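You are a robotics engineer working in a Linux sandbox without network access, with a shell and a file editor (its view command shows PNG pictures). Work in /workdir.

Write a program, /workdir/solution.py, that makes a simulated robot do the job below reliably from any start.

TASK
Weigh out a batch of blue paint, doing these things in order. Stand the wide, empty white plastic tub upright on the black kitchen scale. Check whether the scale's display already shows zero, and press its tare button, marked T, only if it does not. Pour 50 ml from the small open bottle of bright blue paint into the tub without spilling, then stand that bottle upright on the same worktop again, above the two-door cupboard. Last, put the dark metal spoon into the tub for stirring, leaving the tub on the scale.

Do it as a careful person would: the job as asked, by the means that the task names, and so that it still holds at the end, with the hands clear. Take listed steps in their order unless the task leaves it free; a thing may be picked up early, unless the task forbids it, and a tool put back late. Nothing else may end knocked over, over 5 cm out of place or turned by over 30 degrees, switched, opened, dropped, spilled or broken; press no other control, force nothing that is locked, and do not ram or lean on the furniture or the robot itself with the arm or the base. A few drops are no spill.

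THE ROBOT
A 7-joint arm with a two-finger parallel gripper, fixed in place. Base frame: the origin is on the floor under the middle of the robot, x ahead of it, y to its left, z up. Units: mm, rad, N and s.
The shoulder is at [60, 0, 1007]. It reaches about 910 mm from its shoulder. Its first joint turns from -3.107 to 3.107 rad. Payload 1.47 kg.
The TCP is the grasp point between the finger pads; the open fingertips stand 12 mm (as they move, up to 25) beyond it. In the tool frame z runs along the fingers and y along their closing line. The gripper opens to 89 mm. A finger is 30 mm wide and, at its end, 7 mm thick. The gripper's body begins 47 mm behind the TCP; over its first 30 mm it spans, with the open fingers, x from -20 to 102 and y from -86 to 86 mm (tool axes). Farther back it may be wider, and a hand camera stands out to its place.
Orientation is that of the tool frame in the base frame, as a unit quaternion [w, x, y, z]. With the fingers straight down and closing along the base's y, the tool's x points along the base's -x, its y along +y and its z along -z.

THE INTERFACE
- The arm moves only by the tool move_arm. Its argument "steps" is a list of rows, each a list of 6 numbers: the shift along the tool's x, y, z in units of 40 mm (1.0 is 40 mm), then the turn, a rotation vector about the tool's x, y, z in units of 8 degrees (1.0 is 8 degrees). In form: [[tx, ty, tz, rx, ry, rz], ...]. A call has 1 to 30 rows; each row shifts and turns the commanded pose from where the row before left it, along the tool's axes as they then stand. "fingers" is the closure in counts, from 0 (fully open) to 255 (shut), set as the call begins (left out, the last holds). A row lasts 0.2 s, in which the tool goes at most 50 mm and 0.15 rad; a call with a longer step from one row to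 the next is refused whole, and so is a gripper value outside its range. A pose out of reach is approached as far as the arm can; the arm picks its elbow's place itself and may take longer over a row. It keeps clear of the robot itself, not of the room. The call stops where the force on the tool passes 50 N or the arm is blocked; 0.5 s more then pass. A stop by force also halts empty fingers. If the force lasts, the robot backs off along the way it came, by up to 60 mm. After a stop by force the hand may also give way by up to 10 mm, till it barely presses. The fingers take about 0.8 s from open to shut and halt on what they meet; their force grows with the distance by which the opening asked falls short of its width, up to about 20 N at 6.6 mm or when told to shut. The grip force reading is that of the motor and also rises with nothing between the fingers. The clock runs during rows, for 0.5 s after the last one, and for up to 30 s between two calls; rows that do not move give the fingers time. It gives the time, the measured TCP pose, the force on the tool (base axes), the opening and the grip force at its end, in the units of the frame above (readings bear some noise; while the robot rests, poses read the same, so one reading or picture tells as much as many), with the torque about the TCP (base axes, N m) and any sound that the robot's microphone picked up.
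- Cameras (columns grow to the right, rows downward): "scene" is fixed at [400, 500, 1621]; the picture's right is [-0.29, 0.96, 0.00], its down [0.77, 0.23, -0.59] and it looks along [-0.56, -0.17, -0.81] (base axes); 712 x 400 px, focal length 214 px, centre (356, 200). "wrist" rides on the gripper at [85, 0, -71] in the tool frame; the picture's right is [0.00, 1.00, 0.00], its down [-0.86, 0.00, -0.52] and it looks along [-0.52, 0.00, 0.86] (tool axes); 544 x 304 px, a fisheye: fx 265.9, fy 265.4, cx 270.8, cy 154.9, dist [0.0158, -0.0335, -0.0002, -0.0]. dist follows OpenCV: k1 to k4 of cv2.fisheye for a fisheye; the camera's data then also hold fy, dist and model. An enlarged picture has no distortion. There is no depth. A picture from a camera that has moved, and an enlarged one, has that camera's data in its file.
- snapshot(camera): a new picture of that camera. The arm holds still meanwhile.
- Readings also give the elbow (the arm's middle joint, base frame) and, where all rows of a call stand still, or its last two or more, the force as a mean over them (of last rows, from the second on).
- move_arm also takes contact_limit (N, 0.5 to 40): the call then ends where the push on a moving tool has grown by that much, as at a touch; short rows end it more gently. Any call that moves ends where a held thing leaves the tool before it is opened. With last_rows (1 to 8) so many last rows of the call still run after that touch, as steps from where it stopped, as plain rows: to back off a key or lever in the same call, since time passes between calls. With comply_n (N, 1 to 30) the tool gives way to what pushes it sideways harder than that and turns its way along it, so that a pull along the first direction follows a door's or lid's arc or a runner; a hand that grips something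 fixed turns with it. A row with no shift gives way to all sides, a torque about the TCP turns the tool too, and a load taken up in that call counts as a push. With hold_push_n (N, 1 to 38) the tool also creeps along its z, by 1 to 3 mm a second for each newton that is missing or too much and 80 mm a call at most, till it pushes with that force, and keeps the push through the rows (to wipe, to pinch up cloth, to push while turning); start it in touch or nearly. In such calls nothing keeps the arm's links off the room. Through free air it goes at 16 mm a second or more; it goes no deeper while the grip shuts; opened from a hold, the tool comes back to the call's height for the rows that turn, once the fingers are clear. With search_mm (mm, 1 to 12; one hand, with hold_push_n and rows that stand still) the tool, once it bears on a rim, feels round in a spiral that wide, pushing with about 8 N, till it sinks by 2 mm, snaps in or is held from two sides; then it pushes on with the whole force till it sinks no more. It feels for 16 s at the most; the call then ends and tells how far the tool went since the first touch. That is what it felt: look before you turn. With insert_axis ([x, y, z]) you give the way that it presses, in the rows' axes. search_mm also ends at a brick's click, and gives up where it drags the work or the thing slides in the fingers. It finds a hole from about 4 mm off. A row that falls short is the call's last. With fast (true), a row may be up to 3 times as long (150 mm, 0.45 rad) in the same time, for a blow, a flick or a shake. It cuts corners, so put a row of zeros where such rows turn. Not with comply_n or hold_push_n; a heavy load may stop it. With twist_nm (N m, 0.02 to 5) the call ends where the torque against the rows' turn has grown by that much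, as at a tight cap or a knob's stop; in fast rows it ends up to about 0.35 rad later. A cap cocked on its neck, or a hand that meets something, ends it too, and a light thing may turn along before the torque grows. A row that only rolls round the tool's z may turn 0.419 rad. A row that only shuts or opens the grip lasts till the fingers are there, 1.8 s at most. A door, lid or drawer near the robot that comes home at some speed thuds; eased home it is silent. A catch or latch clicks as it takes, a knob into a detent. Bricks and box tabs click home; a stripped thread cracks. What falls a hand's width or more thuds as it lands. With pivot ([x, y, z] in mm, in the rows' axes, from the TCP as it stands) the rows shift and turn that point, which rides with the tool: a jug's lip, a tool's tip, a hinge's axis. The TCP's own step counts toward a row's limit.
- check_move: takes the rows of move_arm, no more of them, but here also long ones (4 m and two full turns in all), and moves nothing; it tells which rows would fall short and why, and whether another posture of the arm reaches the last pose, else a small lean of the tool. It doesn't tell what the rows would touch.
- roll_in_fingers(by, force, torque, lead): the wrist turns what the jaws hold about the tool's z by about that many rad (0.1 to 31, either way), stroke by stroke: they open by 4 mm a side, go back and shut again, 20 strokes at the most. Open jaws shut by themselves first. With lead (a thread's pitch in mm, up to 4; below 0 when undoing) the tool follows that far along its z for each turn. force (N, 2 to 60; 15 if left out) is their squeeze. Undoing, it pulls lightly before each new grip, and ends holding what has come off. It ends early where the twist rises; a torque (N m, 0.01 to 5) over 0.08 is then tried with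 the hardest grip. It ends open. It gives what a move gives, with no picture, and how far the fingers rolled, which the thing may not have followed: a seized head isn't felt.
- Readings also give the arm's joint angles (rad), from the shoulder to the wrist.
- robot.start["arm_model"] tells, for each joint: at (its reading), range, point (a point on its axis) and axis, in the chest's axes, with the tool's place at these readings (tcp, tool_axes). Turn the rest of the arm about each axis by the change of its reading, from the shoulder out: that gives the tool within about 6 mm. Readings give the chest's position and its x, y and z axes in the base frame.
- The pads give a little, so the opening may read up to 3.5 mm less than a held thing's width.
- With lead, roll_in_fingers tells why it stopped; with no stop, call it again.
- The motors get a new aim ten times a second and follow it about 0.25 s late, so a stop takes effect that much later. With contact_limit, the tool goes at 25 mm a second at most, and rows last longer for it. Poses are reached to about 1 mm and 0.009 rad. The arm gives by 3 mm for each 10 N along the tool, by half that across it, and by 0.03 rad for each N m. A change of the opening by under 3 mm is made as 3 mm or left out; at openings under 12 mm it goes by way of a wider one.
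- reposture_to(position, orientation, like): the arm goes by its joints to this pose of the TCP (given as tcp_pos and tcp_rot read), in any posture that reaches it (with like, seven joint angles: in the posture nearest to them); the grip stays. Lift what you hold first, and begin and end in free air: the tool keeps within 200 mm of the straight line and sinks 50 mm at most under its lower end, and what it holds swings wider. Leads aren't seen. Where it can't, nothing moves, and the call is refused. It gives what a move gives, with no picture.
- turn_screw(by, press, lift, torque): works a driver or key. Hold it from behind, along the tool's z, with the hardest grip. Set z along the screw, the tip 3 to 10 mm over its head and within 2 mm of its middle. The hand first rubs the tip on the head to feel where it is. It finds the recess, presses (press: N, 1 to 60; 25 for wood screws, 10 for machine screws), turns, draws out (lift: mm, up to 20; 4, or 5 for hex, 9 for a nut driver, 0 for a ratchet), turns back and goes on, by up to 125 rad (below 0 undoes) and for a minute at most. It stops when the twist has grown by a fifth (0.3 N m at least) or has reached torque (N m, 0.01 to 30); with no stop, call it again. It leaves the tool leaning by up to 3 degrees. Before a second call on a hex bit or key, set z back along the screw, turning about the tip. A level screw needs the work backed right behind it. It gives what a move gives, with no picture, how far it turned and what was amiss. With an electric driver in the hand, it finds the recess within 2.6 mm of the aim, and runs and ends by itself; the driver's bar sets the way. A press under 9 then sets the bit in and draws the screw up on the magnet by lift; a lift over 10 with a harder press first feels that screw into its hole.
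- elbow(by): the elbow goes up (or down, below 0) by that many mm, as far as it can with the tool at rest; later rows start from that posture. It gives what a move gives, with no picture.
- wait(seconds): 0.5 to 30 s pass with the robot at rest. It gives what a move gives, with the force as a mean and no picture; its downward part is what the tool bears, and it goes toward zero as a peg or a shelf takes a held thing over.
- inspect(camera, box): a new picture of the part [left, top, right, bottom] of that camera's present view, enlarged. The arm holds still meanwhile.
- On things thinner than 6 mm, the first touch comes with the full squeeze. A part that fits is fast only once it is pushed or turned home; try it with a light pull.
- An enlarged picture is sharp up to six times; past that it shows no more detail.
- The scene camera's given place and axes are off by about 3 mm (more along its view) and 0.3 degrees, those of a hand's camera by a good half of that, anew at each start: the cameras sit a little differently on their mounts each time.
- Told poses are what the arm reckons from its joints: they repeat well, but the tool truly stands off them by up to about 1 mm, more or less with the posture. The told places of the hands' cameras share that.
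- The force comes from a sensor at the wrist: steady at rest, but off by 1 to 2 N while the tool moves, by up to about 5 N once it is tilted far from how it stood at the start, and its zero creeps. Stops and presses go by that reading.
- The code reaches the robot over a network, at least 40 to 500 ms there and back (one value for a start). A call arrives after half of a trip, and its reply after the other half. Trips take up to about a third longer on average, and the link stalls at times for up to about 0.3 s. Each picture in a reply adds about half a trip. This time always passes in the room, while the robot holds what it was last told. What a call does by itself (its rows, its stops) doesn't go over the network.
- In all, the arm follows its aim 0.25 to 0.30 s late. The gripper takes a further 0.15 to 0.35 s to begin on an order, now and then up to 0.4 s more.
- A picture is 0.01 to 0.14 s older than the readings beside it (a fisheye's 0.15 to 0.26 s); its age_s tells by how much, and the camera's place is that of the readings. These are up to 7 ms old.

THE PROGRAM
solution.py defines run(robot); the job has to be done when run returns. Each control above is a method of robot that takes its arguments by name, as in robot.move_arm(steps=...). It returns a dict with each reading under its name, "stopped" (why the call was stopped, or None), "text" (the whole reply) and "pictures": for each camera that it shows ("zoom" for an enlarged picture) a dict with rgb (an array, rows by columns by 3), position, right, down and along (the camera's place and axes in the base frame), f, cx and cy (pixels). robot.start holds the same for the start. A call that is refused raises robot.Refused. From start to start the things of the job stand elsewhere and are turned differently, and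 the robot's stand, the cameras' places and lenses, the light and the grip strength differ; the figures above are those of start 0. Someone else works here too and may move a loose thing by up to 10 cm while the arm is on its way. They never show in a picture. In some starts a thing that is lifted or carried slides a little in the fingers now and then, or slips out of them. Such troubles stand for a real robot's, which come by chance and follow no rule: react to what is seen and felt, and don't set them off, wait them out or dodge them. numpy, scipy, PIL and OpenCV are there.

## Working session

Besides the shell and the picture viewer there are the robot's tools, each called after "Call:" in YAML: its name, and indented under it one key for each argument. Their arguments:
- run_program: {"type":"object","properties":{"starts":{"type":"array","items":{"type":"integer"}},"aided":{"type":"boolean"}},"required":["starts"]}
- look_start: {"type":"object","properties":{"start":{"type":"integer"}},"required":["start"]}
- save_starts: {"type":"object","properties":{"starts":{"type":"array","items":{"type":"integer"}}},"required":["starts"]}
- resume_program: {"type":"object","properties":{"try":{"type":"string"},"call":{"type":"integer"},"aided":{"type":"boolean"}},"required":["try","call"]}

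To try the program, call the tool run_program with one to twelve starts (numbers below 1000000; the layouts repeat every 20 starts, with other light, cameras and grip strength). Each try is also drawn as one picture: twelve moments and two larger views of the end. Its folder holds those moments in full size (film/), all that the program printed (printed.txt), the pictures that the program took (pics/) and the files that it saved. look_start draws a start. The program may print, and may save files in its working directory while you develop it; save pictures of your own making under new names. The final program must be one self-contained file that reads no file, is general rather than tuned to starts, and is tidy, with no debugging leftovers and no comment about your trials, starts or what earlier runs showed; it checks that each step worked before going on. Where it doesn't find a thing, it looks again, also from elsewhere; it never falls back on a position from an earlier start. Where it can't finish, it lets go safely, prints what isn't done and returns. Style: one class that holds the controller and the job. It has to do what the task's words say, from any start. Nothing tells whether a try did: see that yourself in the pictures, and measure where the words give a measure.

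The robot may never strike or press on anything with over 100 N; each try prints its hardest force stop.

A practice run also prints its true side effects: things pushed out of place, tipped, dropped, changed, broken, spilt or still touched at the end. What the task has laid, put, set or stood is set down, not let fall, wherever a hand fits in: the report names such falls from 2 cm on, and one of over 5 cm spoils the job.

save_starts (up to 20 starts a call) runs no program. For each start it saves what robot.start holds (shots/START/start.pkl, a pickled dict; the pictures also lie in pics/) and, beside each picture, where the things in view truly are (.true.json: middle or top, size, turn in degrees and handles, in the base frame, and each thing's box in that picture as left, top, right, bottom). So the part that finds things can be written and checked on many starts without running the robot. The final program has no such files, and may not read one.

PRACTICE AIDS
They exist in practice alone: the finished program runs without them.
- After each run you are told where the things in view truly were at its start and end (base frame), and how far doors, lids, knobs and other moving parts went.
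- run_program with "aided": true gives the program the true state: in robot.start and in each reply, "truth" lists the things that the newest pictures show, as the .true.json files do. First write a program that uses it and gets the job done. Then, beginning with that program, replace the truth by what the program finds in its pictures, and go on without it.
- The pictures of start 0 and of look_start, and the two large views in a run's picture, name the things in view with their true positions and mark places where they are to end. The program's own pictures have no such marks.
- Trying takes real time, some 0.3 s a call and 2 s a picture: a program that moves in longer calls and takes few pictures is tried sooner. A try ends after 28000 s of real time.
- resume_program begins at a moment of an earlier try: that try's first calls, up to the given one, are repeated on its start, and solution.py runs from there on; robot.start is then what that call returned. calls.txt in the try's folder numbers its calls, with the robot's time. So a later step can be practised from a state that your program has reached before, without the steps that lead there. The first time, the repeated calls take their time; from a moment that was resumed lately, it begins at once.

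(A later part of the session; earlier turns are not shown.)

```bash
cd /workdir && cat src/c_vision.py
```

```text
    # ------------------------------------------------------------------ pictures

    @staticmethod
    def project(view, points):
        """The pixels at which points show in a view."""
        rays = points - view["position"]
        x, y, z = (rays @ view[key] for key in ("right", "down", "along"))
        if view.get("model") == "fisheye":
            off = np.hypot(x, y) + 1e-9
            angle = np.minimum(np.arctan2(off, z), 1.4)
            gain = angle * np.polyval(np.r_[view["dist"][::-1], 1], angle ** 2) / off
        else:
            gain = 1 / np.maximum(z, 1e-3)
        return np.stack([view["cx"] - 0.5 + view["f"] * gain * x,
                         view["cy"] - 0.5 + view.get("fy", view["f"]) * gain * y], -1)

    def sample(self, view, image, points):
        """An image of a view, read off at a grid of points."""
        pixels = self.project(view, points).clip(-1e4, 1e4).astype(np.float32)
        return cv2.remap(np.asarray(image, np.float32), pixels, None, cv2.INTER_LINEAR)

    def silhouette(self, view, size, bodies):
        """The mask of convex bodies, each given by points, in a view."""
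        mask = np.zeros(size[::-1], np.uint8)
        for points in bodies:
            ahead = points[(points - view["position"]) @ view["along"] > 0]
            if len(ahead):
                pixels = self.project(view, ahead).clip(-2e4, 2e4).round().astype(np.int32)
                cv2.fillConvexPoly(mask, cv2.convexHull(pixels), 1)
        return mask

    def camera_at(self, p, R):
        """The hand camera's data with the tool at a pose."""
        axes = {key: R @ axis for key, axis in self.lens_axes.items()}
        return dict(self.lens, position=p + R @ self.lens_place, **axes)

    def open_view(self, view, size, p, R, opening, bodies=()):
        """The part of a hand camera's view that the fingers and some bodies leave free."""
        fingers = [self.box_points([box], 100) @ R.T + p for box in self.finger_boxes(opening)]
        hidden = cv2.dilate(self.silhouette(view, size, fingers + list(bodies)), np.ones((9, 9), np.uint8))
        if view.get("model") == "fisheye":
            rows, columns = np.indices(hidden.shape)
            hidden[np.hypot(columns - size[0] / 2, rows - size[1] / 2) > 0.49 * size[0]] = 1
        return 1 - hidden

    def prepare(self, picture):
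        view = {key: np.asarray(value) if isinstance(value, list) else value for key, value in picture.items()}
        view["size"] = view["rgb"].shape[1::-1]
        held = [self.load["points"] @ self.R.T + self.p] if self.load else []
        view["free"] = self.open_view(view, view["size"], self.p, self.R, self.opening, held)
        view["grey"] = view["rgb"].astype(np.float32).mean(2)
        return view

    def look(self):
        self.rest()
        return self.prepare(self.robot.snapshot(camera="wrist")["pictures"]["wrist"])

    def look_closely(self, point, radius):
        """An enlarged picture of the ball round a point, or None if that is out of view."""
        camera = self.camera_at(self.p, self.R)
        pixel = self.project(camera, point)
        half = max(radius * camera["f"] / np.linalg.norm(point - camera["position"]), 30)
        box = np.clip([pixel - half, pixel + half], 0, self.lens_size).round().astype(int)
        if np.any(box[1] - box[0] < half):
            return None
        return self.prepare(self.robot.inspect(camera="wrist", box=box.ravel().tolist())["pictures"]["zoom"])

    @staticmethod
    def grid(middle, z, half, pitch, yaw=0.0):
        """Points of a level square; its columns run along yaw."""
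        steps = np.arange(-round(half / pitch), round(half / pitch) + 1) * pitch
        columns, rows = np.meshgrid(steps, steps)
        return ([middle[0], middle[1], z] + columns[..., None] * unit(yaw)
                + rows[..., None] * unit(yaw + np.pi / 2))

    @staticmethod
    def rings(place, axes, profile, count=24):
        """Points on a round thing, given as (radius, height) pairs along its z axis."""
        around = unit(np.linspace(0, 2 * np.pi, count, endpoint=False))
        return np.concatenate([around * radius + UP * height for radius, height in profile]) @ axes.T + place

    def tub_points(self, place):
        return self.rings(place, np.eye(3), [(TUB_FOOT, 0), (55, 60), (TUB_RIM + 1, TUB_HEIGHT)])

    def bottle_points(self, place, axes=np.eye(3)):
        profile = [(BOTTLE_BODY, z) for z in np.linspace(0, BOTTLE_SHOULDER, 6)]
        return self.rings(place, axes, profile + [(BOTTLE_NECK, 104), (BOTTLE_NECK, BOTTLE_HEIGHT)], 12)

    def on_scale(self, spot, scale=None):
        place, yaw = scale or self.things["scale"]
        spot = np.asarray(spot, float)
        return place + spot[..., :1] * unit(yaw) + spot[..., 1:] * unit(yaw + np.pi / 2)

    def scale_points(self, place):
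        corners = self.box_points([[np.subtract(SCALE_MIDDLE, SCALE_HALF), np.add(SCALE_MIDDLE, SCALE_HALF)]], 45)
        top = self.on_scale(corners, (place, self.things["scale"][1]))
        return np.concatenate([top, top - UP * SCALE_HEIGHT])

    def mosaic(self, views, images, points, share=0.5, masks=None):
        """Lays images of views over a grid: a quantile of their values, and how many views saw each point."""
        layers = np.array([self.sample(view, image, points) for view, image in zip(views, images)])
        masks = masks or [view["free"] for view in views]
        seen = np.array([self.sample(view, mask, points) > 0.99 for view, mask in zip(views, masks)])
        count = seen.sum(0)
        ordered = np.sort(np.where(seen, layers, np.inf), 0)
        rank = (np.maximum(count - 1, 0) * share).round().astype(int)
        return np.where(count > 0, np.take_along_axis(ordered, rank[None], 0)[0], 0), count

    def unhidden(self, view, names):
        """The part of a view that is hidden neither by the hand nor by the named things."""
        shapes = {"tub": self.tub_points, "bottle": self.bottle_points, "scale": self.scale_points}
        bodies = [shapes[name](self.things[name][0]) for name in names if name in self.things]
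        return view["free"] & (1 - cv2.dilate(self.silhouette(view, view["size"], bodies), np.ones((7, 7), np.uint8)))

    @staticmethod
    def match(image, seen, points, pattern, reach, yaws):
        """Where a pattern correlates best with an image over a grid: (score, place, yaw).

        pattern(u, v) gives its values and their weights, within reach of its origin.
        """
        pitch = np.linalg.norm(points[0, 1] - points[0, 0])
        steps = np.arange(-round(reach / pitch), round(reach / pitch) + 1) * pitch
        x, y = np.meshgrid(steps, steps)
        seen = seen.astype(np.float32)
        image = (image - np.median(image[seen > 0]) if seen.any() else image).astype(np.float32) * seen
        best = (-1.0, None, None)
        for yaw in yaws:
            value, weight = pattern(x * np.cos(yaw) + y * np.sin(yaw), y * np.cos(yaw) - x * np.sin(yaw))
            weight = weight / weight.sum()

            def total(a, b):
                return cv2.filter2D(a, -1, b.astype(np.float32), borderType=cv2.BORDER_CONSTANT)

            cover = np.maximum(total(seen, weight), 1e-3)
            mean_i, mean_p = total(image, weight) / cover, total(seen, weight * value) / cover
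            spread_i = np.maximum(total(image ** 2, weight) / cover - mean_i ** 2, 0) + 0.01
            spread_p = np.maximum(total(seen, weight * value ** 2) / cover - mean_p ** 2, 0) + 0.01
            score = (total(image, weight * value) / cover - mean_i * mean_p) / np.sqrt(spread_i * spread_p)
            score = score * np.minimum(cover / 0.85, 1)
            at = np.unravel_index(score.argmax(), score.shape)
            if score[at] > best[0]:
                best = (float(score[at]), points[at].copy(), wrap(yaw))
        return best

    # ------------------------------------------------------------------ finding the things

    def find_tub(self, views, middle, half, floor):
        """The tub standing at a height, found by its round rim: (score, place, yaw)."""
        for pitch, width in ((2.5, 2.5), (1.0, 1.6)):
            points = self.grid(middle, floor + TUB_HEIGHT, half + 75, pitch)
            offsets = self.grid([0, 0], 0, 70, pitch)
            ring = np.exp(-0.5 * ((np.linalg.norm(offsets, axis=2) - TUB_RIM + 0.5) / width) ** 2)
            ring, twice = (ring / ring.sum()).astype(np.float32), (2 * bearing(offsets)).astype(np.float32)
            fields = np.zeros((3,) + points.shape[:2], np.float32)
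            for view in views:
                seen = cv2.erode(self.sample(view, view["free"], points), np.ones((5, 5), np.uint8)) > 0.99
                gy, gx = np.gradient(blur(self.sample(view, np.log(view["grey"] + 10), points), 0.8) / pitch)
                strength = gx ** 2 + gy ** 2 + 0.015 ** 2
                fields += np.array([(gx ** 2 - gy ** 2) / strength, 2 * gx * gy / strength, seen]) * seen
            along, across, cover = (cv2.filter2D(field, -1, kernel, borderType=cv2.BORDER_CONSTANT) for field, kernel
                                    in zip(fields, (ring * np.cos(twice), ring * np.sin(twice), ring)))
            score = (along + across) / np.maximum(cover, min(0.6 * len(views), 3))
            at = np.unravel_index(score.argmax(), score.shape)
            middle, half = points[at], 8
        return float(score[at]), middle - UP * TUB_HEIGHT, 0.0

    @staticmethod
    def scale_pattern(u, v):
        """The scale's front: a light display and a T on black, and the light worktop round it."""
        def within(middle, half):
            return np.clip(0.5 - np.maximum(np.abs(u - middle[0]) - half[0], np.abs(v - middle[1]) - half[1]) / 2, 0, 1)

        v = v + DISPLAY_MIDDLE[1]
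        display, body = within(DISPLAY_MIDDLE, DISPLAY_HALF), within(SCALE_MIDDLE, SCALE_HALF)
        text = within(DISPLAY_MIDDLE, (22, 10))
        light = display + 1 - body + 0.6 * within(BUTTON_MIDDLE, (2, 4))
        near = within(DISPLAY_MIDDLE, np.add(DISPLAY_HALF, 8))
        return light, within((0, -100), (100, 42)) * (1 + 5 * near) * (1 - 0.8 * text)

    def find_scale(self, views, middle, half, yaws):
        """The scale, with its display near a point: (score, middle of its pan, yaw)."""
        images = [np.log(view["grey"] + 10) for view in views]
        masks = [self.unhidden(view, ["tub", "bottle"]) for view in views]
        for pitch in (4.0, 1.0):
            points = self.grid(middle, WORKTOP_Z + SCALE_HEIGHT, half + 110, pitch)
            image, count = self.mosaic(views, images, points, 0.3, masks)
            score, middle, yaw = self.match(image, count > 0, points, self.scale_pattern, 110, yaws)
            half, yaws = 8, yaw + np.arange(-6, 7) * DEG
        return score, self.on_scale(np.negative(DISPLAY_MIDDLE), (middle, yaw)), yaw

    def paint_in(self, view):
        """How blue each pixel is, and which ones tell: not the hidden, the black of a label or a glint in the paint."""
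        red, green, blue = np.moveaxis(blur(view["rgb"], 0.7) / self.tint, 2, 0)
        blueness = np.clip(np.minimum(blue - red, 1.5 * (green - red)) / (blue + red + 12) / 0.3, 0, 1)
        black = green < 0.27 * self.brightness
        covered = ndimage.binary_fill_holes(black | (blueness > 0.5)) & (blueness < 0.5)
        covered = cv2.morphologyEx(covered.astype(np.uint8), cv2.MORPH_OPEN, np.ones((3, 3), np.uint8))
        sees_into_tub = view["position"][2] > WORKTOP_Z + 2 * TUB_HEIGHT
        return blueness, self.unhidden(view, ["tub"] if sees_into_tub else []) & (1 - covered)

    def paint_outline(self, view, blueness, mask, point):
        """The extent of the blue patch round a point, as (directions, reaches in px), where it is unhidden."""
        blue = cv2.morphologyEx(((blueness > 0.6) & (mask > 0)).astype(np.uint8),
                                cv2.MORPH_OPEN, np.ones((3, 3), np.uint8))
        around = self.silhouette(view, view["size"], [self.rings(point, np.eye(3), [(20, -30), (20, 30)])])
        labels, _ = ndimage.label(blue)
        pixels = np.argwhere(np.isin(labels, labels[(around > 0) & (blue > 0)]))[:, ::-1]
        if len(pixels) < 40:
            return np.zeros((0, 2)), np.zeros(0)
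        directions = unit(np.linspace(0, 2 * np.pi, 32, endpoint=False))[:, :2]
        tips = pixels[(pixels @ directions.T).argmax(0)]
        inner = cv2.erode(mask, np.ones((7, 7), np.uint8), borderValue=0)[tips[:, 1], tips[:, 0]] > 0
        return directions[inner], (tips * directions).sum(1)[inner] + 0.5

    def find_bottle(self, views, middle, half):
        """The bottle, found by the upright column of paint in it: (score, place, yaw)."""
        paints = [self.paint_in(view) for view in views]
        points = self.grid(middle, WORKTOP_Z, half, 4.0)
        votes, cover = np.zeros((2,) + points.shape[:2])
        for view, (blueness, mask) in zip(views, paints):
            for z in (8, 22, 36, 50):
                seen = self.sample(view, mask, points + UP * z)
                votes += seen * self.sample(view, blueness, points + UP * z)
                cover += seen
        score = blur(votes, 2.5) / np.maximum(blur(cover, 2.5), min(1.2 * len(views), 6))
        at = np.unravel_index(score.argmax(), score.shape)
        outlines = [self.paint_outline(view, *paint, points[at] + UP * 40) for view, paint in zip(views, paints)]
        if sum(len(reaches) for _, reaches in outlines) < 12:
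            return 0.0, points[at], 0.0

        def misfit(guess):
            radius = BOTTLE_BODY - BOTTLE_WALL
            column = self.rings([guess[0], guess[1], WORKTOP_Z], np.eye(3), [(radius, 2), (radius, guess[2])], 48)
            return np.concatenate([((self.project(view, column) @ directions.T).max(0) - reaches)
                                   * np.linalg.norm(column.mean(0) - view["position"]) / view["f"]
                                   for view, (directions, reaches) in zip(views, outlines)])

        fit = optimize.least_squares(misfit, [*points[at][:2], 70], loss="cauchy", f_scale=1.5)
        agrees = np.mean(np.abs(fit.fun) < 4) if 25 < fit.x[2] < BOTTLE_HEIGHT else 0
        return float(min(score[at], agrees)), np.array([*fit.x[:2], WORKTOP_Z]), 0.0

    @staticmethod
    def spoon_pattern(u, v):
        """The spoon's outline from above, with a margin of worktop."""
        bowl = (np.hypot((u - SPOON_BOWL_MIDDLE) / SPOON_BOWL_HALF[0], v / SPOON_BOWL_HALF[1]) - 1) * SPOON_BOWL_HALF[1]
        width = np.interp(u, [-16, 0, 66, SPOON_HALF], [3.2, 2.2, 6.6, 3.5])
        handle = np.maximum(np.abs(v) - width, np.abs(u - 30) - SPOON_HALF + 30)
        weight = np.where(bowl < 2, 1.0, 3.0 * (handle < 8) + 1.0 * (bowl < 10))
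        return np.clip(0.5 - np.minimum(bowl, handle) / 3, 0, 1), weight

    def metal(self, view):
        """How much darker or browner than the worktop round it each pixel is."""
        rgb = blur(view["rgb"], 0.7) / self.tint
        grey = rgb.mean(2)
        size = int(100 * view["f"] / (view["position"][2] - WORKTOP_Z) / 4) | 1
        small = cv2.resize(grey, None, fx=0.25, fy=0.25, interpolation=cv2.INTER_AREA)
        ground = cv2.resize(ndimage.percentile_filter(small, 70, size=min(size, 61)), view["size"])
        brown = (rgb[..., 0] - rgb[..., 2]) / (rgb[..., 0] + rgb[..., 2] + 10)
        return np.clip(np.maximum((1 - grey / (ground + 1) - 0.2) / 0.45, (brown - 0.04) / 0.16), 0, 1)

    def find_spoon(self, views, middle, half):
        """The spoon lying on the worktop: (score, its middle, yaw of its handle)."""
        images = [self.metal(view) for view in views]
        masks = [self.unhidden(view, ["tub", "bottle"]) for view in views]
        yaws = np.arange(0, 360, 6) * DEG
        for pitch in (3.2, 1.0):
            points = self.grid(middle, WORKTOP_Z + 7, half + 90, pitch)
            image, count = self.mosaic(views, images, points, 0.5, masks)
            seen = (count > 0) & (self.on_map(self.clutter["inset"], points) > 3)
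            score, middle, yaw = self.match(image, seen, points, self.spoon_pattern, 90, yaws)
            half, yaws = 8, yaw + np.arange(-5, 6) * DEG
        return score, middle - UP * 7, yaw

    # ------------------------------------------------------------------ the display

    def view_margins(self, spots, p, R, opening, bodies=()):
        """For poses of the tool, by how many px the hand camera sees spots past the hand and bodies in it."""
        camera = self.camera_at(np.zeros(3), np.eye(3))
        free = self.open_view(camera, self.lens_size, np.zeros(3), np.eye(3), opening, bodies)
        inside = ndimage.distance_transform_edt(np.pad(free, 1))[1:-1, 1:-1] - ndimage.distance_transform_edt(1 - free)
        pixels = self.project(camera, (spots - p[:, None]) @ R)
        cells = np.clip(pixels, 0, np.subtract(self.lens_size, 1)).round().astype(int)
        return inside[cells[..., 1], cells[..., 0]] - np.abs(pixels - cells).max(2)

    def display_margin(self, p, R, opening, bodies=()):
        """For poses of the tool, by how many px the hand camera has the display in plain view."""
        spots = self.on_scale(np.c_[tuple(combinations([-30, -12, 6, 20], [-11, 11]))] + DISPLAY_MIDDLE)
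        margin = self.view_margins(spots, p, R, opening, bodies)
        rays = (p + R @ self.lens_place)[:, None] - spots
        if "tub" in self.things:
            at_rim = spots + rays * (TUB_HEIGHT / rays[..., 2:]).clip(0, 1)
            beside = np.linalg.norm((at_rim - self.things["tub"][0])[..., :2], axis=2) - TUB_RIM - 3
            margin = np.minimum(margin, 2 * beside)
        slant = np.arccos(rays[..., 2] / np.linalg.norm(rays, axis=2)) / DEG
        return np.minimum(margin, 2 * (58 - slant)).min(1)

    @classmethod
    def display_pattern(cls, u, v):
        light, weight = cls.scale_pattern(u, v)
        return light, weight * (np.abs(u) < DISPLAY_HALF[0] + 6) * (np.abs(v) < DISPLAY_HALF[1] + 6)

    def read_display(self, view):
        """The grams that the display shows in an enlarged picture, or None if they are not plain."""
        place, yaw = self.things["scale"]
        grey = blur(view["grey"], 0.3 * view["f"] / np.linalg.norm(self.on_scale(DISPLAY_MIDDLE) - view["position"]))
        points = self.grid(self.on_scale(DISPLAY_MIDDLE), place[2], 46, 0.5)
        seen = self.sample(view, view["free"], points) > 0.99
        score, middle, yaw = self.match(self.sample(view, grey, points), seen, points, self.display_pattern, 41,
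                                        yaw + np.array([-2, 0, 2]) * DEG)
        if score < 0.4:
            return None
        figures = np.array([[" .:+#".index(mark) for mark in row] for row in FIGURES], np.float32)
        figures = np.hsplit(cv2.resize(figures, None, fx=2, fy=2), 10)
        height, width = figures[0].shape
        columns, rows = np.meshgrid(np.arange(3 * width + 4) - 1.5 * width - 1.5, height / 2 + 1.5 - np.arange(height + 4))
        spots = np.stack([columns, rows], -1) * FIGURE_PITCH / width + FIGURE_MIDDLE
        face = self.sample(view, grey, self.on_scale(spots, (middle, yaw)))
        ink = 1 - face / (cv2.morphologyEx(blur(face, 0.7), cv2.MORPH_CLOSE, np.ones((21, 21))) + 1)
        misfits = []
        for grams in range(100):
            text = np.hstack([figures[int(figure)] for figure in str(grams)])
            text = np.pad(text, ((0, 0), ((3 * width - text.shape[1]) // 2, 0)))
            misfits.append(1 - cv2.matchTemplate(ink[:, :text.shape[1] + 4], text, cv2.TM_CCOEFF_NORMED).max())
        best, second = np.argsort(misfits)[:2]
        return int(best) if misfits[best] < min(0.15, misfits[second] / 1.25) else None

    # ------------------------------------------------------------------ the survey

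    def bare_worktop(self, views, points):
        """For each pair of neighbouring views, how well both show the same speckle over a grid; -1 if unseen."""
        speckle, seen = [], []
        for view in views:
            image = self.sample(view, np.log(view["grey"] + 10), points)
            detail = blur(image, 0.7) - blur(image, 2.2)
            speckle.append(detail / np.sqrt(blur(detail ** 2, 1.6) + 0.003 ** 2))
            seen.append(cv2.erode(self.sample(view, view["free"], points), np.ones((15, 15), np.uint8)) > 0.99)
        power = [np.maximum(blur(a * a, 3.5), 0.4) for a in speckle]
        return np.array([np.where(seen[i] & seen[i + 1],
                                  blur(speckle[i] * speckle[i + 1], 3.5) / np.sqrt(power[i] * power[i + 1]), -1)
                         for i in range(len(views) - 1)])

    def map_worktop(self, views, points, pairs):
        """Outlines the worktop, and takes its grey as the measure of the camera's tint and brightness."""
        bare = cv2.morphologyEx((np.sort(pairs, 0)[-2] > 0.55).astype(np.uint8), cv2.MORPH_OPEN, np.ones((15, 15)))
        labels, count = ndimage.label(bare)
        if not count:
            return False
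        bare = labels == np.bincount(labels.ravel())[1:].argmax() + 1
        outline = cv2.convexHull(np.argwhere(bare)[:, ::-1].astype(np.int32))
        worktop = cv2.fillConvexPoly(np.zeros(bare.shape, np.uint8), outline, 1)
        inset = ndimage.distance_transform_edt(worktop) - ndimage.distance_transform_edt(1 - worktop)
        pitch = np.linalg.norm(points[0, 1] - points[0, 0])
        self.clutter = {"corner": points[0, 0, :2], "pitch": pitch, "inset": inset * pitch - 8, "gaps": []}
        colours = np.concatenate([self.sample(view, view["rgb"], points)[bare & (pair > 0.55)]
                                  for view, pair in zip(views, pairs)])
        self.tint = np.median(colours / (colours.mean(1, keepdims=True) + 1), 0).astype(np.float32)
        self.brightness = np.median(colours)
        return True

    def map_clutter(self, views, points, pairs):
        """Maps what else stands on the worktop: tall things hide it from all views, low ones darken it."""
        unseen = -np.ones_like(pairs[:1])
        bare = np.maximum(np.r_[unseen, pairs], np.r_[pairs, unseen])
        masks = [self.unhidden(view, ["tub", "bottle", "scale"]) for view in views]
        inset = self.clutter["inset"]
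        usual = np.percentile(pairs[(pairs > -1) & (inset > 0)], 70)
        votes, cover = np.zeros((2,) + points.shape[:2])
        for view, mask, agreement in zip(views, masks, bare):
            seen = ((agreement > -1) * (inset > 0) * self.sample(view, mask, points)).astype(np.float32)
            hidden = (np.clip((0.75 - agreement / usual) / 0.33, 0, 1) * seen).astype(np.float32)
            eye = view["position"] - UP * WORKTOP_Z
            for z in range(10, 110, 15):
                behind = eye[:2] + (points[..., :2] - eye[:2]) * eye[2] / (eye[2] - z)
                cells = ((behind - self.clutter["corner"]) / self.clutter["pitch"]).astype(np.float32)
                votes += cv2.remap(hidden, cells, None, cv2.INTER_LINEAR)
                cover += cv2.remap(seen, cells, None, cv2.INTER_LINEAR)
        tall = (blur(votes / (cover + 1), 1.5) > 0.64) & (inset > 15)
        dark, count = self.mosaic(views, [self.metal(view) for view in views], points + UP * 15, 0.4, masks)
        spoon, yaw = self.things.get("spoon", (self.shoulder, 0.0))
        along = np.clip((points - spoon) @ unit(yaw), -SPOON_HALF + 15, SPOON_HALF - 15)
        beside_spoon = np.linalg.norm((points - spoon - along[..., None] * unit(yaw))[..., :2], axis=2) < 32
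        low = (dark > 0.7) & (count > 1) & (inset > 15) & ~beside_spoon
        unknown = (inset < -120) & (np.linalg.norm((points - self.shoulder)[..., :2], axis=2) > 560)
        for top, taken in ((LOW_CLUTTER, low), (TALL_CLUTTER, tall | unknown)):
            taken = ndimage.binary_opening(taken, iterations=5)
            if taken.any():
                gaps = ndimage.distance_transform_edt(~taken) - ndimage.distance_transform_edt(taken)
                self.clutter["gaps"].append((top, gaps * self.clutter["pitch"] - 5))

    @staticmethod
    def square_round(points):
        """The middle and half side of the square that holds some points."""
        low, high = points.min(0), points.max(0)
        return (low + high) / 2, (high - low)[:2].max() / 2

    def study(self, views, wanted):
        """Maps the worktop from a sweep of views and finds the wanted things on it."""
        outward = unit(np.array([self.azimuth_of(view["position"]) + side for view in views for side in (-0.4, 0.4)]))
        middle, half = self.square_round(self.shoulder + np.r_[outward * 100, outward * 900])
        points = self.grid(middle, WORKTOP_Z, half, 2.0)
        pairs = self.bare_worktop(views, points)
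        for name in wanted:
            self.things.pop(name, None)
        if self.map_worktop(views, points, pairs):
            in_reach = np.linalg.norm((points - self.shoulder)[..., :2], axis=2) < 820
            for name in wanted:
                self.find(name, views, *self.square_round(points[in_reach & (self.clutter["inset"] > -10)]))
            self.map_clutter(views, points, pairs)

    def is_in_mid_air(self, foot):
        """Whether a place is not on what lies under it: the scale where that stands, else the worktop."""
        return "scale" in self.things and abs(self.distance(foot, skip=["tub", "bottle", "clutter"])) > 6

    def find(self, name, views, middle, half):
        """Looks for a thing round a point in some views, and notes its place if it is there."""
        if name == "tub":
            finds = [self.find_tub(views, middle, half, WORKTOP_Z + floor) for floor in (0, SCALE_HEIGHT)]
            score, place, yaw = max(finds, key=lambda find: find[0] - 0.1 * self.is_in_mid_air(find[1]))
        elif name == "scale":
            known = self.things.get("scale")
            yaws = np.arange(0, 360, 8) * DEG if known is None else known[1] + np.arange(-30, 31, 5) * DEG
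            score, place, yaw = self.find_scale(views, self.on_scale(DISPLAY_MIDDLE) if known else middle, half, yaws)
        elif name == "bottle":
            score, place, yaw = self.find_bottle(views, middle, half)
        else:
            score, place, yaw = self.find_spoon(views, middle, half)
        if score > SURE[name]:
            self.things[name] = (place, yaw)
        return score > SURE[name]

    def worktop_goes_on(self, azimuth):
        spots = self.shoulder + unit(azimuth) * np.linspace(250, 750, 11)[:, None]
        return self.clutter is None or self.on_map(self.clutter["inset"], spots).max() > 0

    def survey(self, wanted):
        """Sweeps the camera along the worktop, farther and farther until the wanted things lie well inside the sweep."""
        views, ends, limits = {}, [-2, 2], [-18, 18]
        while True:
            steps = [wrap(self.azimuth_of(place) - self.first_azimuth) / SURVEY_STEP for place, _ in self.things.values()]
            ends = [max(min([ends[0]] + [round(step - 1.4) for step in steps]), limits[0]),
                    min(max([ends[1]] + [round(step + 1.4) for step in steps]), limits[1])]
            if ends[0] in views and ends[1] in views:
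                break
            for side, run in enumerate((range(0, ends[0] - 1, -1), range(1, ends[1] + 1))):
                for step in (step for step in run if step not in views):
                    if not self.go_to_station(self.first_azimuth + step * SURVEY_STEP):
                        limits[side] = step + (1, -1)[side]
                        break
                    views[step] = self.look()
            if len(views) < 3:
                raise RuntimeError("the camera cannot be brought over the worktop")
            self.study([views[step] for step in sorted(views)], wanted)
            if any(name not in self.things for name in wanted):
                ends = [end + more * self.worktop_goes_on(self.first_azimuth + end * SURVEY_STEP)
                        for end, more in zip(ends, (-3, 3))]
        for name in wanted:
            if name not in self.things:
                self.vain_surveys += 1
                raise RuntimeError(f"the {name} is nowhere to be seen")
```

```bash
cd /workdir && cat src/d_job.py; cat tools/build.sh tools/full.py tools/spy.py tools/sum.sh
```

```text
    # ------------------------------------------------------------------ picking up and setting down

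    def reach_for(self, name, plan, opening):
        """Brings the open hand to a thing, looking at it again from close by until it is where it was thought.

        plan() gives a ranking and the batches of the poses to look from and to grip at.
        """
        for _ in range(5):
            if name not in self.things:
                self.survey([name])
            if abs(self.opening - opening) > 4:
                self.set_fingers(opening)
            place, yaw = self.things[name]
            ranking, lookout, grip = plan()
            choice = self.go_to_best(ranking, lookout)
            if not self.find(name, [self.look()], place, 120):
                del self.things[name]
                continue
            moved, turned = self.things[name][0] - place, wrap(self.things[name][1] - yaw)
            if np.linalg.norm(moved) < 12 and abs(turned) < 8 * DEG:
                about = turn(UP, turned)
                return place + moved + about @ (grip[0][choice] - place), about @ grip[1][choice]
        raise RuntimeError(f"the {name} does not stay where it was seen")

    def close_in(self, p, R, back):
        """Moves straight on to a pose from that far behind it, ready to stop at a touch."""
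        self.follow(p - R[:, 2] * back, R, speed=20)
        self.follow(p, R, speed=5, contact_limit=6)

    def take(self, name, points, widths, opening, axes=None):
        """Shuts the fingers on a thing, which from then on rides with the tool."""
        self.set_fingers(0)
        place, _ = self.things[name]
        if not widths[0] < self.opening < widths[1]:
            self.set_fingers(opening)
            raise RuntimeError(f"the fingers did not shut on the {name}")
        del self.things[name]
        self.load = {"name": name, "points": (points - self.p) @ self.R, "foot": (place - self.p) @ self.R,
                     "axes": axes, "widths": widths, "opening": opening, "home": (self.p, self.R)}

    def check_grip(self):
        if not self.load["widths"][0] < self.opening < self.load["widths"][1]:
            raise RuntimeError(f"the {self.load['name']} has slipped in the fingers")

    def holds(self):
        return self.load is not None and self.opening > 1.5

    def set_down(self, p, back):
        """Lowers what is held until it stands, with the tool near a place, lets go and draws back.

        A touch that comes early, as when the thing has slid in the fingers, has to be felt twice.
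        """
        self.follow([p[0], p[1], self.p[2]], self.R, speed=5)
        while self.holds():
            height = self.p[2] - p[2]
            if height < 11 or not self.touch(-UP * (height - 8), 4, speed=5):
                if not self.touch(-UP * (self.p[2] - p[2] + 12), 3):
                    raise RuntimeError(f"the {self.load['name']} met nothing to stand on")
            if self.p[2] - p[2] < 6 or height - (self.p[2] - p[2]) < 3:
                break
        load, self.load = self.load, None
        place = self.p + self.R @ load["foot"]
        place[2] += p[2] - self.p[2]
        self.set_fingers(load["opening"])
        self.shift(-self.R[:, 2] * back, speed=14)
        if load["name"] != "spoon":
            self.things[load["name"]] = (place, 0.0)

    def put_back(self):
        """Stands what is held where it was taken from."""
        p, R = self.load["home"]
        self.go(p + UP * 50, R, margin=20, speed=20, spin=0.08)
        self.set_down(p, back=90)

    # ------------------------------------------------------------------ the tub

    @staticmethod
    def rim_pinch(place, side, flip):
        """The tool with its fingers astride the tub's leaning wall, on one side of the rim."""
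        lean = turn(unit(side + np.pi / 2), 6 * DEG)
        return (place + unit(side) * (TUB_RIM - 3) + UP * (TUB_HEIGHT - 12),
                lean @ tool_axes(side + flip * np.pi / 2, np.pi / 2))

    def plan_tub_grip(self):
        side, flip = combinations(np.arange(0, 360, 15) * DEG, [-1, 1])
        p, R = self.rim_pinch(self.things["tub"][0], side, flip)
        lookout = (p - R[..., 2] * 75, R)
        cost = 15 * np.abs(wrap(side - self.things["scale"][1] + np.pi / 2))
        return self.rank([lookout, (p, R)], cost, self.hand_points(RIM_OPENING), ["tub"]), lookout, (p, R)

    def tub_is_on_pan(self):
        return ("tub" in self.things and "scale" in self.things
                and np.linalg.norm(self.things["tub"][0] - self.things["scale"][0]) < 18)

    def stand_tub_on_scale(self):
        if self.tub_is_on_pan():
            return
        self.close_in(*self.reach_for("tub", self.plan_tub_grip, RIM_OPENING), back=40)
        place = self.things["tub"][0]
        self.take("tub", self.tub_points(place), (1.5, 14), RIM_OPENING)
        upright, side = self.R, bearing(self.p - place)
        self.shift(UP * (self.things["scale"][0][2] + 24 - place[2]), speed=8)
        self.check_grip()
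        for _ in range(4):
            pan, yaw = self.things["scale"]
            off = np.arange(-180, 180, 15) * DEG
            R = turn(UP, yaw - np.pi / 2 + off - side) @ upright
            p = pan - R @ self.load["foot"]
            above = (p + UP * 24, R)
            ranking = self.rank([above, (p, R)], 40 * off ** 2, self.moving_points(), ["scale"])
            choice = self.go_to_best(ranking, above, margin=18, speed=22)
            self.check_grip()
            self.find("scale", [self.look()], pan, 120)
            if np.linalg.norm(self.things["scale"][0] - pan) < 12:
                break
        self.set_down(p[choice], back=75)
        if not (self.find("tub", [self.look()], pan, 60) and self.tub_is_on_pan()):
            raise RuntimeError("the tub is not seen standing on the pan")

    # ------------------------------------------------------------------ the scale

    def face_display(self, aside):
        """Moves the hand camera over the scale's display, or that far to its right, with the tub in view."""
        heading, pitch, height = combinations(np.arange(-90, 91, 30) * DEG, np.array([33, 45, 60]) * DEG, [290, 330])
        R = tool_axes(self.things["scale"][1] + np.pi / 2 + heading, pitch)
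        p = self.on_scale(np.add(DISPLAY_MIDDLE, (aside, -35))) + UP * height[:, None] - R @ self.lens_place
        rim = self.rings(self.things["tub"][0], np.eye(3), [(TUB_RIM, TUB_HEIGHT)])
        cost = 0.3 * height + 20 * np.abs(heading) + 200 * np.mean(self.view_margins(rim, p, R, self.opening) < 8, 1)
        cost[self.display_margin(p, R, self.opening) < 8] = np.inf
        self.go_to_best(self.rank([(p, R)], cost, self.moving_points(), least=20), (p, R))

    def weigh(self):
        """The grams on the display with the tub on the pan, read from one place after another."""
        for aside in (0, 80, -80):
            self.face_display(aside)
            views = [self.look()]
            if all(self.find(name, views, self.things[name][0], 110) for name in ("tub", "scale")):
                if not self.tub_is_on_pan():
                    raise RuntimeError("the tub is not on the pan")
                grams = self.steady_reading()
                if grams is not None:
                    return grams
        raise RuntimeError("the tub and the display cannot both be made out")

    def steady_reading(self):
        """The grams on the display once they have stopped changing, or None if they cannot be read."""
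        readings = [self.reading()]
        while len(readings) < 8 and (len(readings) < 2 or readings[-1] != readings[-2]):
            self.rest(1.0)
            readings.append(self.reading())
        return readings[-1]

    def reading(self):
        view = self.look_closely(self.on_scale(DISPLAY_MIDDLE), 48)
        return None if view is None else self.read_display(view)

    def press_tare(self):
        button = self.on_scale(BUTTON_MIDDLE) + UP * BUTTON_HEIGHT
        away, lean, flip = combinations(np.arange(-60, 61, 20) * DEG, [14 * DEG, 22 * DEG], [-1, 1])
        away = away + bearing(button - self.things["tub"][0])
        R = turn(unit(away + np.pi / 2), lean) @ tool_axes(away + flip * np.pi / 2, np.pi / 2)
        p = button - unit(away) * 5 - R[..., 2] * self.fingertip(0) + UP * 7 * np.sin(lean)[:, None]
        before = (p - R[..., 2] * 90 + UP * 10, R)
        self.set_fingers(0)
        choice = self.go_to_best(self.rank([before, (p, R)], 40 * lean, self.moving_points(), ["scale"]), before)
        self.find("scale", [self.look()], self.things["scale"][0], 120)
        moved = self.on_scale(BUTTON_MIDDLE) + UP * BUTTON_HEIGHT - button
        if np.linalg.norm(moved) < 12:
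            self.follow(p[choice] + moved + UP * 10, R[choice], speed=15)
            self.touch(-UP * 18, 6)
            self.follow([self.p + UP * 12, before[0][choice]], [self.R, R[choice]], speed=15)

    def zero_scale(self):
        if self.weigh() != 0:
            self.press_tare()
            if self.weigh() != 0:
                raise RuntimeError("the display does not show zero")

    # ------------------------------------------------------------------ the paint

    def pour_pose(self, load, way, tilt):
        """The tool with the bottle tilted, its lip over the tub and its side just clear of the rim.

        A way of pouring is the azimuth that the mouth tips toward, by how much that
        is to the left of the hand's own, and an extra height.
        """
        toward, sideways, extra = way
        axes = turn(unit(toward + np.pi / 2), tilt + np.zeros_like(toward)) @ turn(UP, toward - sideways)
        to_rim, bulge = TUB_RIM - LIP_SHORT, BOTTLE_BODY - BOTTLE_MOUTH
        sine, cosine = np.maximum(np.sin(tilt), 1e-3), np.maximum(np.cos(tilt), 0)
        below = np.minimum((to_rim * cosine + bulge) / sine, BOTTLE_HEIGHT * cosine + bulge * sine + 8)
        lip = (self.things["tub"][0] - unit(toward) * LIP_SHORT
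               + UP * np.asarray(TUB_HEIGHT + 15 + below + extra)[..., None])
        foot = lip - apply(axes, UP * BOTTLE_HEIGHT + unit(sideways) * BOTTLE_MOUTH)
        R = axes @ load["axes"].T
        return foot - R @ load["foot"], R

    def plan_pour(self, load, start=None):
        """Ranks the ways of pouring in which the hand camera has the display in view: ranking, ways."""
        ways = combinations(np.arange(0, 360, 12) * DEG, np.arange(-75, 76, 15) * DEG, [0, 20])
        poses = [self.pour_pose(load, ways, tilt * DEG) for tilt in (0, 20, 40, 58, 74, 90)]
        margin = np.min([self.display_margin(p, R, 2 * BOTTLE_BODY, [load["points"]]) for p, R in poses[3:]], 0)
        cost = np.where(margin > 0, 600 / (margin.clip(0, 30) + 6) + ways[2] + 15 * np.abs(ways[1]), np.inf)
        points = np.concatenate([self.hand_points(2 * BOTTLE_BODY), load["points"]])
        return self.rank(poses, cost, points, start=start, least=9), ways

    def plan_bottle_grip(self):
        """Ranks grips from the side, the camera underneath, together with the pour that each allows."""
        place = self.things["bottle"][0]
        heading, pitch = combinations(np.arange(-110, 111, 10) * DEG, [35 * DEG, 46 * DEG])
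        awkward, heading = 6 * heading ** 2, heading + self.azimuth_of(place)
        R = tool_axes(heading, pitch, np.pi)
        p = place + UP * np.interp(pitch, [35 * DEG, 46 * DEG], [67, 57])[:, None]
        lookout = (p - R[..., 2] * 90 + UP * 20, R)
        grips = self.rank([lookout, (p - R[..., 2] * 45, R), (p, R), (p + UP * 40, R)], awkward,
                          self.hand_points(BOTTLE_OPENING), ["bottle", "worktop"])
        pours, ranking = {}, []
        standing = self.things.pop("bottle")
        for cost, choice, first, last in grips:
            kind = (pitch[choice], last[6] > 0)
            if kind not in pours:
                load = {"foot": (place - p[choice]) @ R[choice], "axes": R[choice].T @ turn(UP, heading[choice]),
                        "points": (self.bottle_points(place) - p[choice]) @ R[choice]}
                pours[kind] = self.plan_pour(load, (p[choice] + UP * 40, R[choice], last))[0]
            if pours[kind]:
                ranking.append((cost + pours[kind][0][0], choice, first, last))
        self.things["bottle"] = standing
        return sorted(ranking, key=lambda entry: entry[0]), lookout, (p, R)

    def take_bottle(self):
        self.go_to_station(self.azimuth_of(self.things["bottle"][0] if "bottle" in self.things else self.p))
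        self.close_in(*self.reach_for("bottle", self.plan_bottle_grip, BOTTLE_OPENING), back=55)
        axes = self.R.T @ turn(UP, bearing(self.R[:, 2]))
        self.take("bottle", self.bottle_points(self.things["bottle"][0]), (43, 54), BOTTLE_OPENING, axes)
        self.shift(UP * 35, speed=8)
        self.check_grip()

    def tilt_path(self, tilt):
        steps = np.linspace(self.tilt, tilt, int(abs(tilt - self.tilt) / (5 * DEG)) + 2)[1:]
        return [np.array(part) for part in zip(*(self.pour_pose(self.load, self.way, step) for step in steps))]

    def tilt_to(self, tilt, spin=0.07):
        """Tilts the bottle over the tub, about its lip."""
        path = self.tilt_path(tilt)
        self.tilt = max(self.tilt, tilt)
        self.follow(*path, speed=15, spin=spin)
        self.tilt = tilt

    def bring_bottle_to_tub(self):
        """Holds the bottle over the tub at the first tilt, in a way that lets the camera read the display."""
        for _ in range(4):
            ranking, ways = self.plan_pour(self.load)
            choice = self.go_to_best(ranking, self.pour_pose(self.load, ways, 0.0), speed=20, spin=0.08)
            self.way = [option[choice] for option in ways]
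            self.check_grip()
            if self.feasible(*self.tilt_path(LAST_TILT - 6 * DEG)):
                self.tilt_to(FIRST_TILT)
                if self.steady_reading() is not None:
                    return
                self.tilt_to(0.0)
            self.shunned.append(self.aim)
        raise RuntimeError("the display cannot be read with the bottle over the tub")

    def interrupt_pour(self):
        """Tilts the bottle back, and gives the grams in the tub once the stream has stopped."""
        for tilt in (self.tilt - 15 * DEG, FIRST_TILT, self.tilt - 9 * DEG):
            self.tilt_to(tilt, spin=0.1)
            self.rest(2.0)
            grams = self.steady_reading()
            if grams is not None:
                return grams
        raise RuntimeError("the display cannot be read with the bottle over the tub")

    def pour(self):
        """Tilts the bottle on, ever more slowly, until the tub holds the batch.

        The falling stream weighs on the scale too, so only readings taken with the bottle tilted back count.
        """
        tilt, shown, stream = FIRST_TILT + 6 * DEG, self.paint, 0.0
        while self.paint < BATCH_G - 1.5:
            if tilt > LAST_TILT:
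                raise RuntimeError("no more paint comes from the bottle")
            self.tilt_to(tilt)
            self.check_grip()
            before, shown = shown, self.reading()
            if shown is None or shown >= BATCH_G + stream:
                self.paint = self.interrupt_pour()
                stream = stream if shown is None else np.clip(shown - self.paint - 1, 0, STREAM_G)
                shown = self.paint
            missing = BATCH_G + stream - shown
            if shown - before < max(1, missing / 7):
                tilt += np.clip(missing / 20, 0.4, 2.2) * DEG
        self.tilt_to(0.0)
        self.rest(1.5)

    def bottle_stands(self):
        """Looks at the bottle from close by, and if need be from above."""
        place = self.things["bottle"][0]
        views = [self.look()]
        for side in (-1, 1):
            if self.find("bottle", views, place, 60):
                return True
            self.go_to_station(self.azimuth_of(place) + side * SURVEY_STEP)
            views.append(self.look())
        return self.find("bottle", views[1:], place, 120)

    def pour_batch(self):
        """Pours, stands the bottle back and checks the weight from a better view; tops up if it is short."""
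        for _ in range(4):
            self.paint = self.weigh()
            if self.paint >= BATCH_G - 4:
                return
            self.take_bottle()
            self.bring_bottle_to_tub()
            self.pour()
            self.put_back()
            if not self.bottle_stands():
                print("The bottle was set down, but is not seen standing.")
            self.go_to_station(self.azimuth_of(self.things["tub"][0]))
        raise RuntimeError("the scale does not come up to the batch's weight")

    # ------------------------------------------------------------------ the spoon

    def plan_spoon_grip(self):
        """Ranks pinches of the handle from above, the hand leaning a little toward the handle's end."""
        place, yaw = self.things["spoon"]
        lean, roll = np.array([[12, 20, 5, 24], [180, 180, 180, 0]]) * DEG
        R = tool_axes(np.full(4, yaw + np.pi), np.pi / 2 - lean, roll)
        p = (place + unit(yaw) * SPOON_GRIP - R[..., 2] * self.fingertip(SPOON_OPENING)
             + UP * 10 * np.sin(lean)[:, None])
        lookout = (p + UP * 90 - unit(yaw) * np.where(roll == 0, 75, 15)[:, None], R)
        ranking = self.rank([lookout, (p + UP * 40, R), (p, R)], np.array([0.0, 10, 15, 40]),
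                            self.hand_points(SPOON_OPENING), ["worktop"])
        return ranking, lookout, (p, R)

    def take_spoon(self):
        self.go_to_station(self.azimuth_of(self.things["spoon"][0] if "spoon" in self.things else self.p))
        p, R = self.reach_for("spoon", self.plan_spoon_grip, SPOON_OPENING)
        self.follow([p + UP * 40, p + UP * 14], [R, R], speed=15)
        if not self.touch(-UP * 22, 3):
            raise RuntimeError("the fingers did not meet the worktop beside the spoon")
        self.shift(UP * 2.5)
        place, yaw = self.things["spoon"]
        axes = turn(UP, yaw)
        outline = self.box_points([[(-SPOON_HALF, -20, 0), (-15, 20, 12)], [(-15, 0, 4), (SPOON_HALF, 0, 4)]])
        self.take("spoon", outline @ axes.T + place, (3, 18), SPOON_OPENING, self.R.T @ axes)
        self.shift(UP * 40, speed=8)
        self.check_grip()

    def stand_spoon_in_tub(self):
        """Lowers the spoon steeply, bowl first, until it touches the tub's bottom, and lets it lean on the wall."""
        handle, slope = combinations(np.arange(0, 360, 15) * DEG, [58 * DEG, 66 * DEG])
        axes = turn(UP, handle) @ turn([0, -1, 0], slope)
        R = axes @ self.load["axes"].T
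        tip = self.load["foot"] + self.load["axes"] @ [-SPOON_HALF, 0, 9]
        p = self.things["tub"][0] - unit(handle) * 24 + UP * 5 - R @ tip
        above = (p + UP * (TUB_HEIGHT + 30), R)
        ranking = self.rank([above, (p + UP * 60, R), (p, R)], 20 * slope, self.hand_points(SPOON_OPENING, False))
        choice = self.go_to_best(ranking, above, speed=22, spin=0.09)
        self.check_grip()
        self.follow(p[choice] + UP * 45, R[choice], speed=10, contact_limit=3)
        self.touch(-UP * 52, 2)
        self.load = None
        self.set_fingers(SPOON_OPENING - 6)
        self.follow([self.p - self.R[:, 2] * 25 + UP * 15, self.p - self.R[:, 2] * 40 + UP * 110], [self.R] * 2, speed=12)

    def spoon_is_in_tub(self):
        return self.weigh() > self.paint + SPOON_G / 2

    def add_spoon(self):
        if "spoon" not in self.things and self.spoon_is_in_tub():
            return
        self.take_spoon()
        self.stand_spoon_in_tub()
        if not self.spoon_is_in_tub():
            raise RuntimeError("the scale does not show the spoon's weight")

    # ------------------------------------------------------------------ the whole job

    def withdraw(self):
        """Puts down what the hand holds, and brings it clear of everything."""
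        self.rest()
        if self.holds():
            if self.tilt:
                self.tilt_to(0.0)
            self.put_back()
        else:
            load, self.load, self.tilt = self.load, None, 0.0
            if load:
                self.set_fingers(load["opening"])
            if self.p[2] < WORKTOP_Z + 200:
                self.shift(UP * 15 - self.R[:, 2] * 60, speed=14)
        self.go_to_station(self.azimuth_of(self.p))

    def attempt(self, action):
        """Does something, and tells whether that went well."""
        try:
            action()
            return True
        except Exception as trouble:
            print("Trouble:", trouble)
            return False

    def start_afresh(self):
        """After a trouble: clears the hand, looks round again and sees that the tub is on the scale."""
        if self.aim is not None:
            self.shunned.append(self.aim)
        self.withdraw()
        self.survey(["tub", "scale"])
        self.stand_tub_on_scale()

    def run(self):
        steps = [("stand the tub on the scale", self.stand_tub_on_scale),
                 ("bring the scale's display to zero", self.zero_scale),
                 ("pour the paint and stand the bottle back", self.pour_batch),
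                 ("put the spoon into the tub", self.add_spoon)]
        self.attempt(lambda: self.survey(["tub", "bottle", "scale", "spoon"]))
        in_order, troubles = "tub" in self.things and "scale" in self.things, 0
        while steps and troubles < MOST_TROUBLES:
            in_order = (in_order or self.attempt(self.start_afresh)) and self.attempt(steps[0][1])
            if in_order:
                steps.pop(0)
            else:
                troubles += 1
        if not (self.attempt(self.withdraw) or self.attempt(self.withdraw)):
            print("Not done: bring the hand clear")
        for what, _ in steps:
            print("Not done:", what)
        if not steps:
            print(f"Done: {self.paint} g of paint, about {self.paint / PAINT_G_PER_ML:.0f} ml, and the spoon are in the tub.")


def run(robot):
    PaintJob(robot).run()
#!/bin/bash
# build.sh        -> final program; build.sh dev X -> with the dev hooks of tools/X.py
cd /workdir
cat src/*.py > job.py
if [ "$1" = dev ]; then cat job.py > solution.py; printf '\nimport sys; sys.path.insert(0,"/workdir/tools")\nexec(open("/workdir/tools/%s.py").read())\n' "${2:-hook}" >> solution.py; else cp job.py solution.py; fi
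python3 -m pyflakes job.py 2>/dev/null; python3 -c "import ast;ast.parse(open('/workdir/solution.py').read())"
exec(open('/workdir/tools/spy.py').read())
def run(robot):
    tolog(); j=PaintJob(Spy(robot)); spy_on(j); j.run(); print('END t',j.robot.t,_time.strftime('%H:%M:%S'))
from dev import tolog, truth, json
import pickle, traceback, time as _time
np.set_printoptions(precision=2,suppress=True,linewidth=200)
NAMES={'tub':'rinse tub','scale':'kitchen scale pan','bottle':'cyan paint bottle','spoon':'old spoon'}
TRUE={}
class Spy:
    def __init__(s,r): s._r=r; s.start=r.start; s.Refused=r.Refused; s.n=0; s.t=0
    def __getattr__(s,k):
        f=getattr(s._r,k)
        def g(**kw):
            try: o=f(**kw)
            except s.Refused as e: print('  #%d'%s.n,k,'REFUSED',str(e)[:150]); raise
            s.n+=1; s.t=o.get('time',s.t)
            TRUE.update(truth(o))
            if k=='move_arm' or k=='reposture_to':
                print('  #%d t%.1f'%(s.n,o['time']),len(kw['steps']) if k=='move_arm' else 'RP',{a:b for a,b in kw.items() if a in('fingers','contact_limit')} or '',o['tcp_pos'],'op',o['opening'],'F',o['force'],'T',o['torque'],'q',np.round(o['joint angles'],1),o['stopped'] and ('STOP '+o['stopped'][:90]) or '',o.get('heard') or '')
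            elif o.get('heard') or o.get('stopped'): print('  #%d'%s.n,k,o.get('heard'),o.get('stopped'))
            if k=='check_move' and 'would fall short' in o['text']: print('  CHECK',o['text'][:200])
            return o
        return g
def spy_on(j):
    sc=[]
    for n in NAMES:
        def w(*a,_f=getattr(j,'find_'+n),**k):
            r=_f(*a,**k); sc.append(r[0]); return r
        setattr(j,'find_'+n,w)
    f=j.find
    def find(name,*a):
        del sc[:]; r=f(name,*a); tt=TRUE.get(NAMES[name]); e=''
        if r and tt:
            p,y=j.things[name]; e='err %s'%(p[:2]-np.array(tt.get('centre',tt.get('top')))[:2]).round(1)+(' yaw %.1f'%(wrap(y-tt['yaw']*DEG)/DEG) if name in('scale','spoon') else '')+(' tilt %s'%tt['tilt'] if tt.get('tilt') else '')
        print('FIND',name,len(a[0]),np.round(sc,2),r and j.things[name][0].round(1),e)
        return r
    j.find=find
    rd=j.reading
    def reading():
        r=rd(); print('READ #%d t%.1f tilt %.1f -> %s'%(j.robot.n,j.robot.t,j.tilt/DEG,r)); return r
    j.reading=reading
    def attempt(action):
        try: action(); return True
        except Exception as e:
            print('TROUBLE',repr(e),[f.name for f in traceback.extract_tb(e.__traceback__)][1:]); 
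            if not isinstance(e,(RuntimeError,j.robot.Refused)): traceback.print_exc(file=sys.stdout)
            return False
    j.attempt=attempt
    for m in ('survey','stand_tub_on_scale','weigh','press_tare','take_bottle','bring_bottle_to_tub','put_back','take_spoon','stand_spoon_in_tub','withdraw','pour','interrupt_pour','bottle_stands'):
        def w(*a,_f=getattr(j,m),_m=m,**k):
            print('==',_m,a or '','call',j.robot.n,'t',j.robot.t,_time.strftime('%H:%M:%S'))
            if _m in('take_bottle','take_spoon','bring_bottle_to_tub','put_back','stand_spoon_in_tub','stand_tub_on_scale'): dump(j,'%s_%d'%(_m,j.robot.n))
            r=_f(*a,**k)
            if r is not None: print('== ->',_m,r)
            return r
        setattr(j,m,w)
def dump(j,name):
    pickle.dump(({k:v for k,v in j.__dict__.items() if k!='robot' and not callable(v)},j.robot.n),open(name+'.pkl','wb'))
def restore(robot,path):
    j=PaintJob.__new__(PaintJob); d,n=pickle.load(open(path,'rb')); j.__dict__.update(d); j.robot=Spy(robot); j.robot.n=n; spy_on(j); j.rest(); return j
#!/bin/bash
# sum.sh RUNPREFIX : short summary of each try
for d in /workdir/runs/$1_*; do echo "### $(basename $d)"; grep -h "TROUBLE\|REFUSED\|Not done\|Done\|not seen\|CHECK\|END\|thud\|left the tool\|Traceback" $d/log.txt | cut -c1-${2:-170} | uniq -c | head -${3:-14}; grep -h "== -> \(weigh\|interrupt\)" $d/log.txt | awk '{printf "%s%s ", substr($3,1,1), $4} END{print ""}'; done
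```

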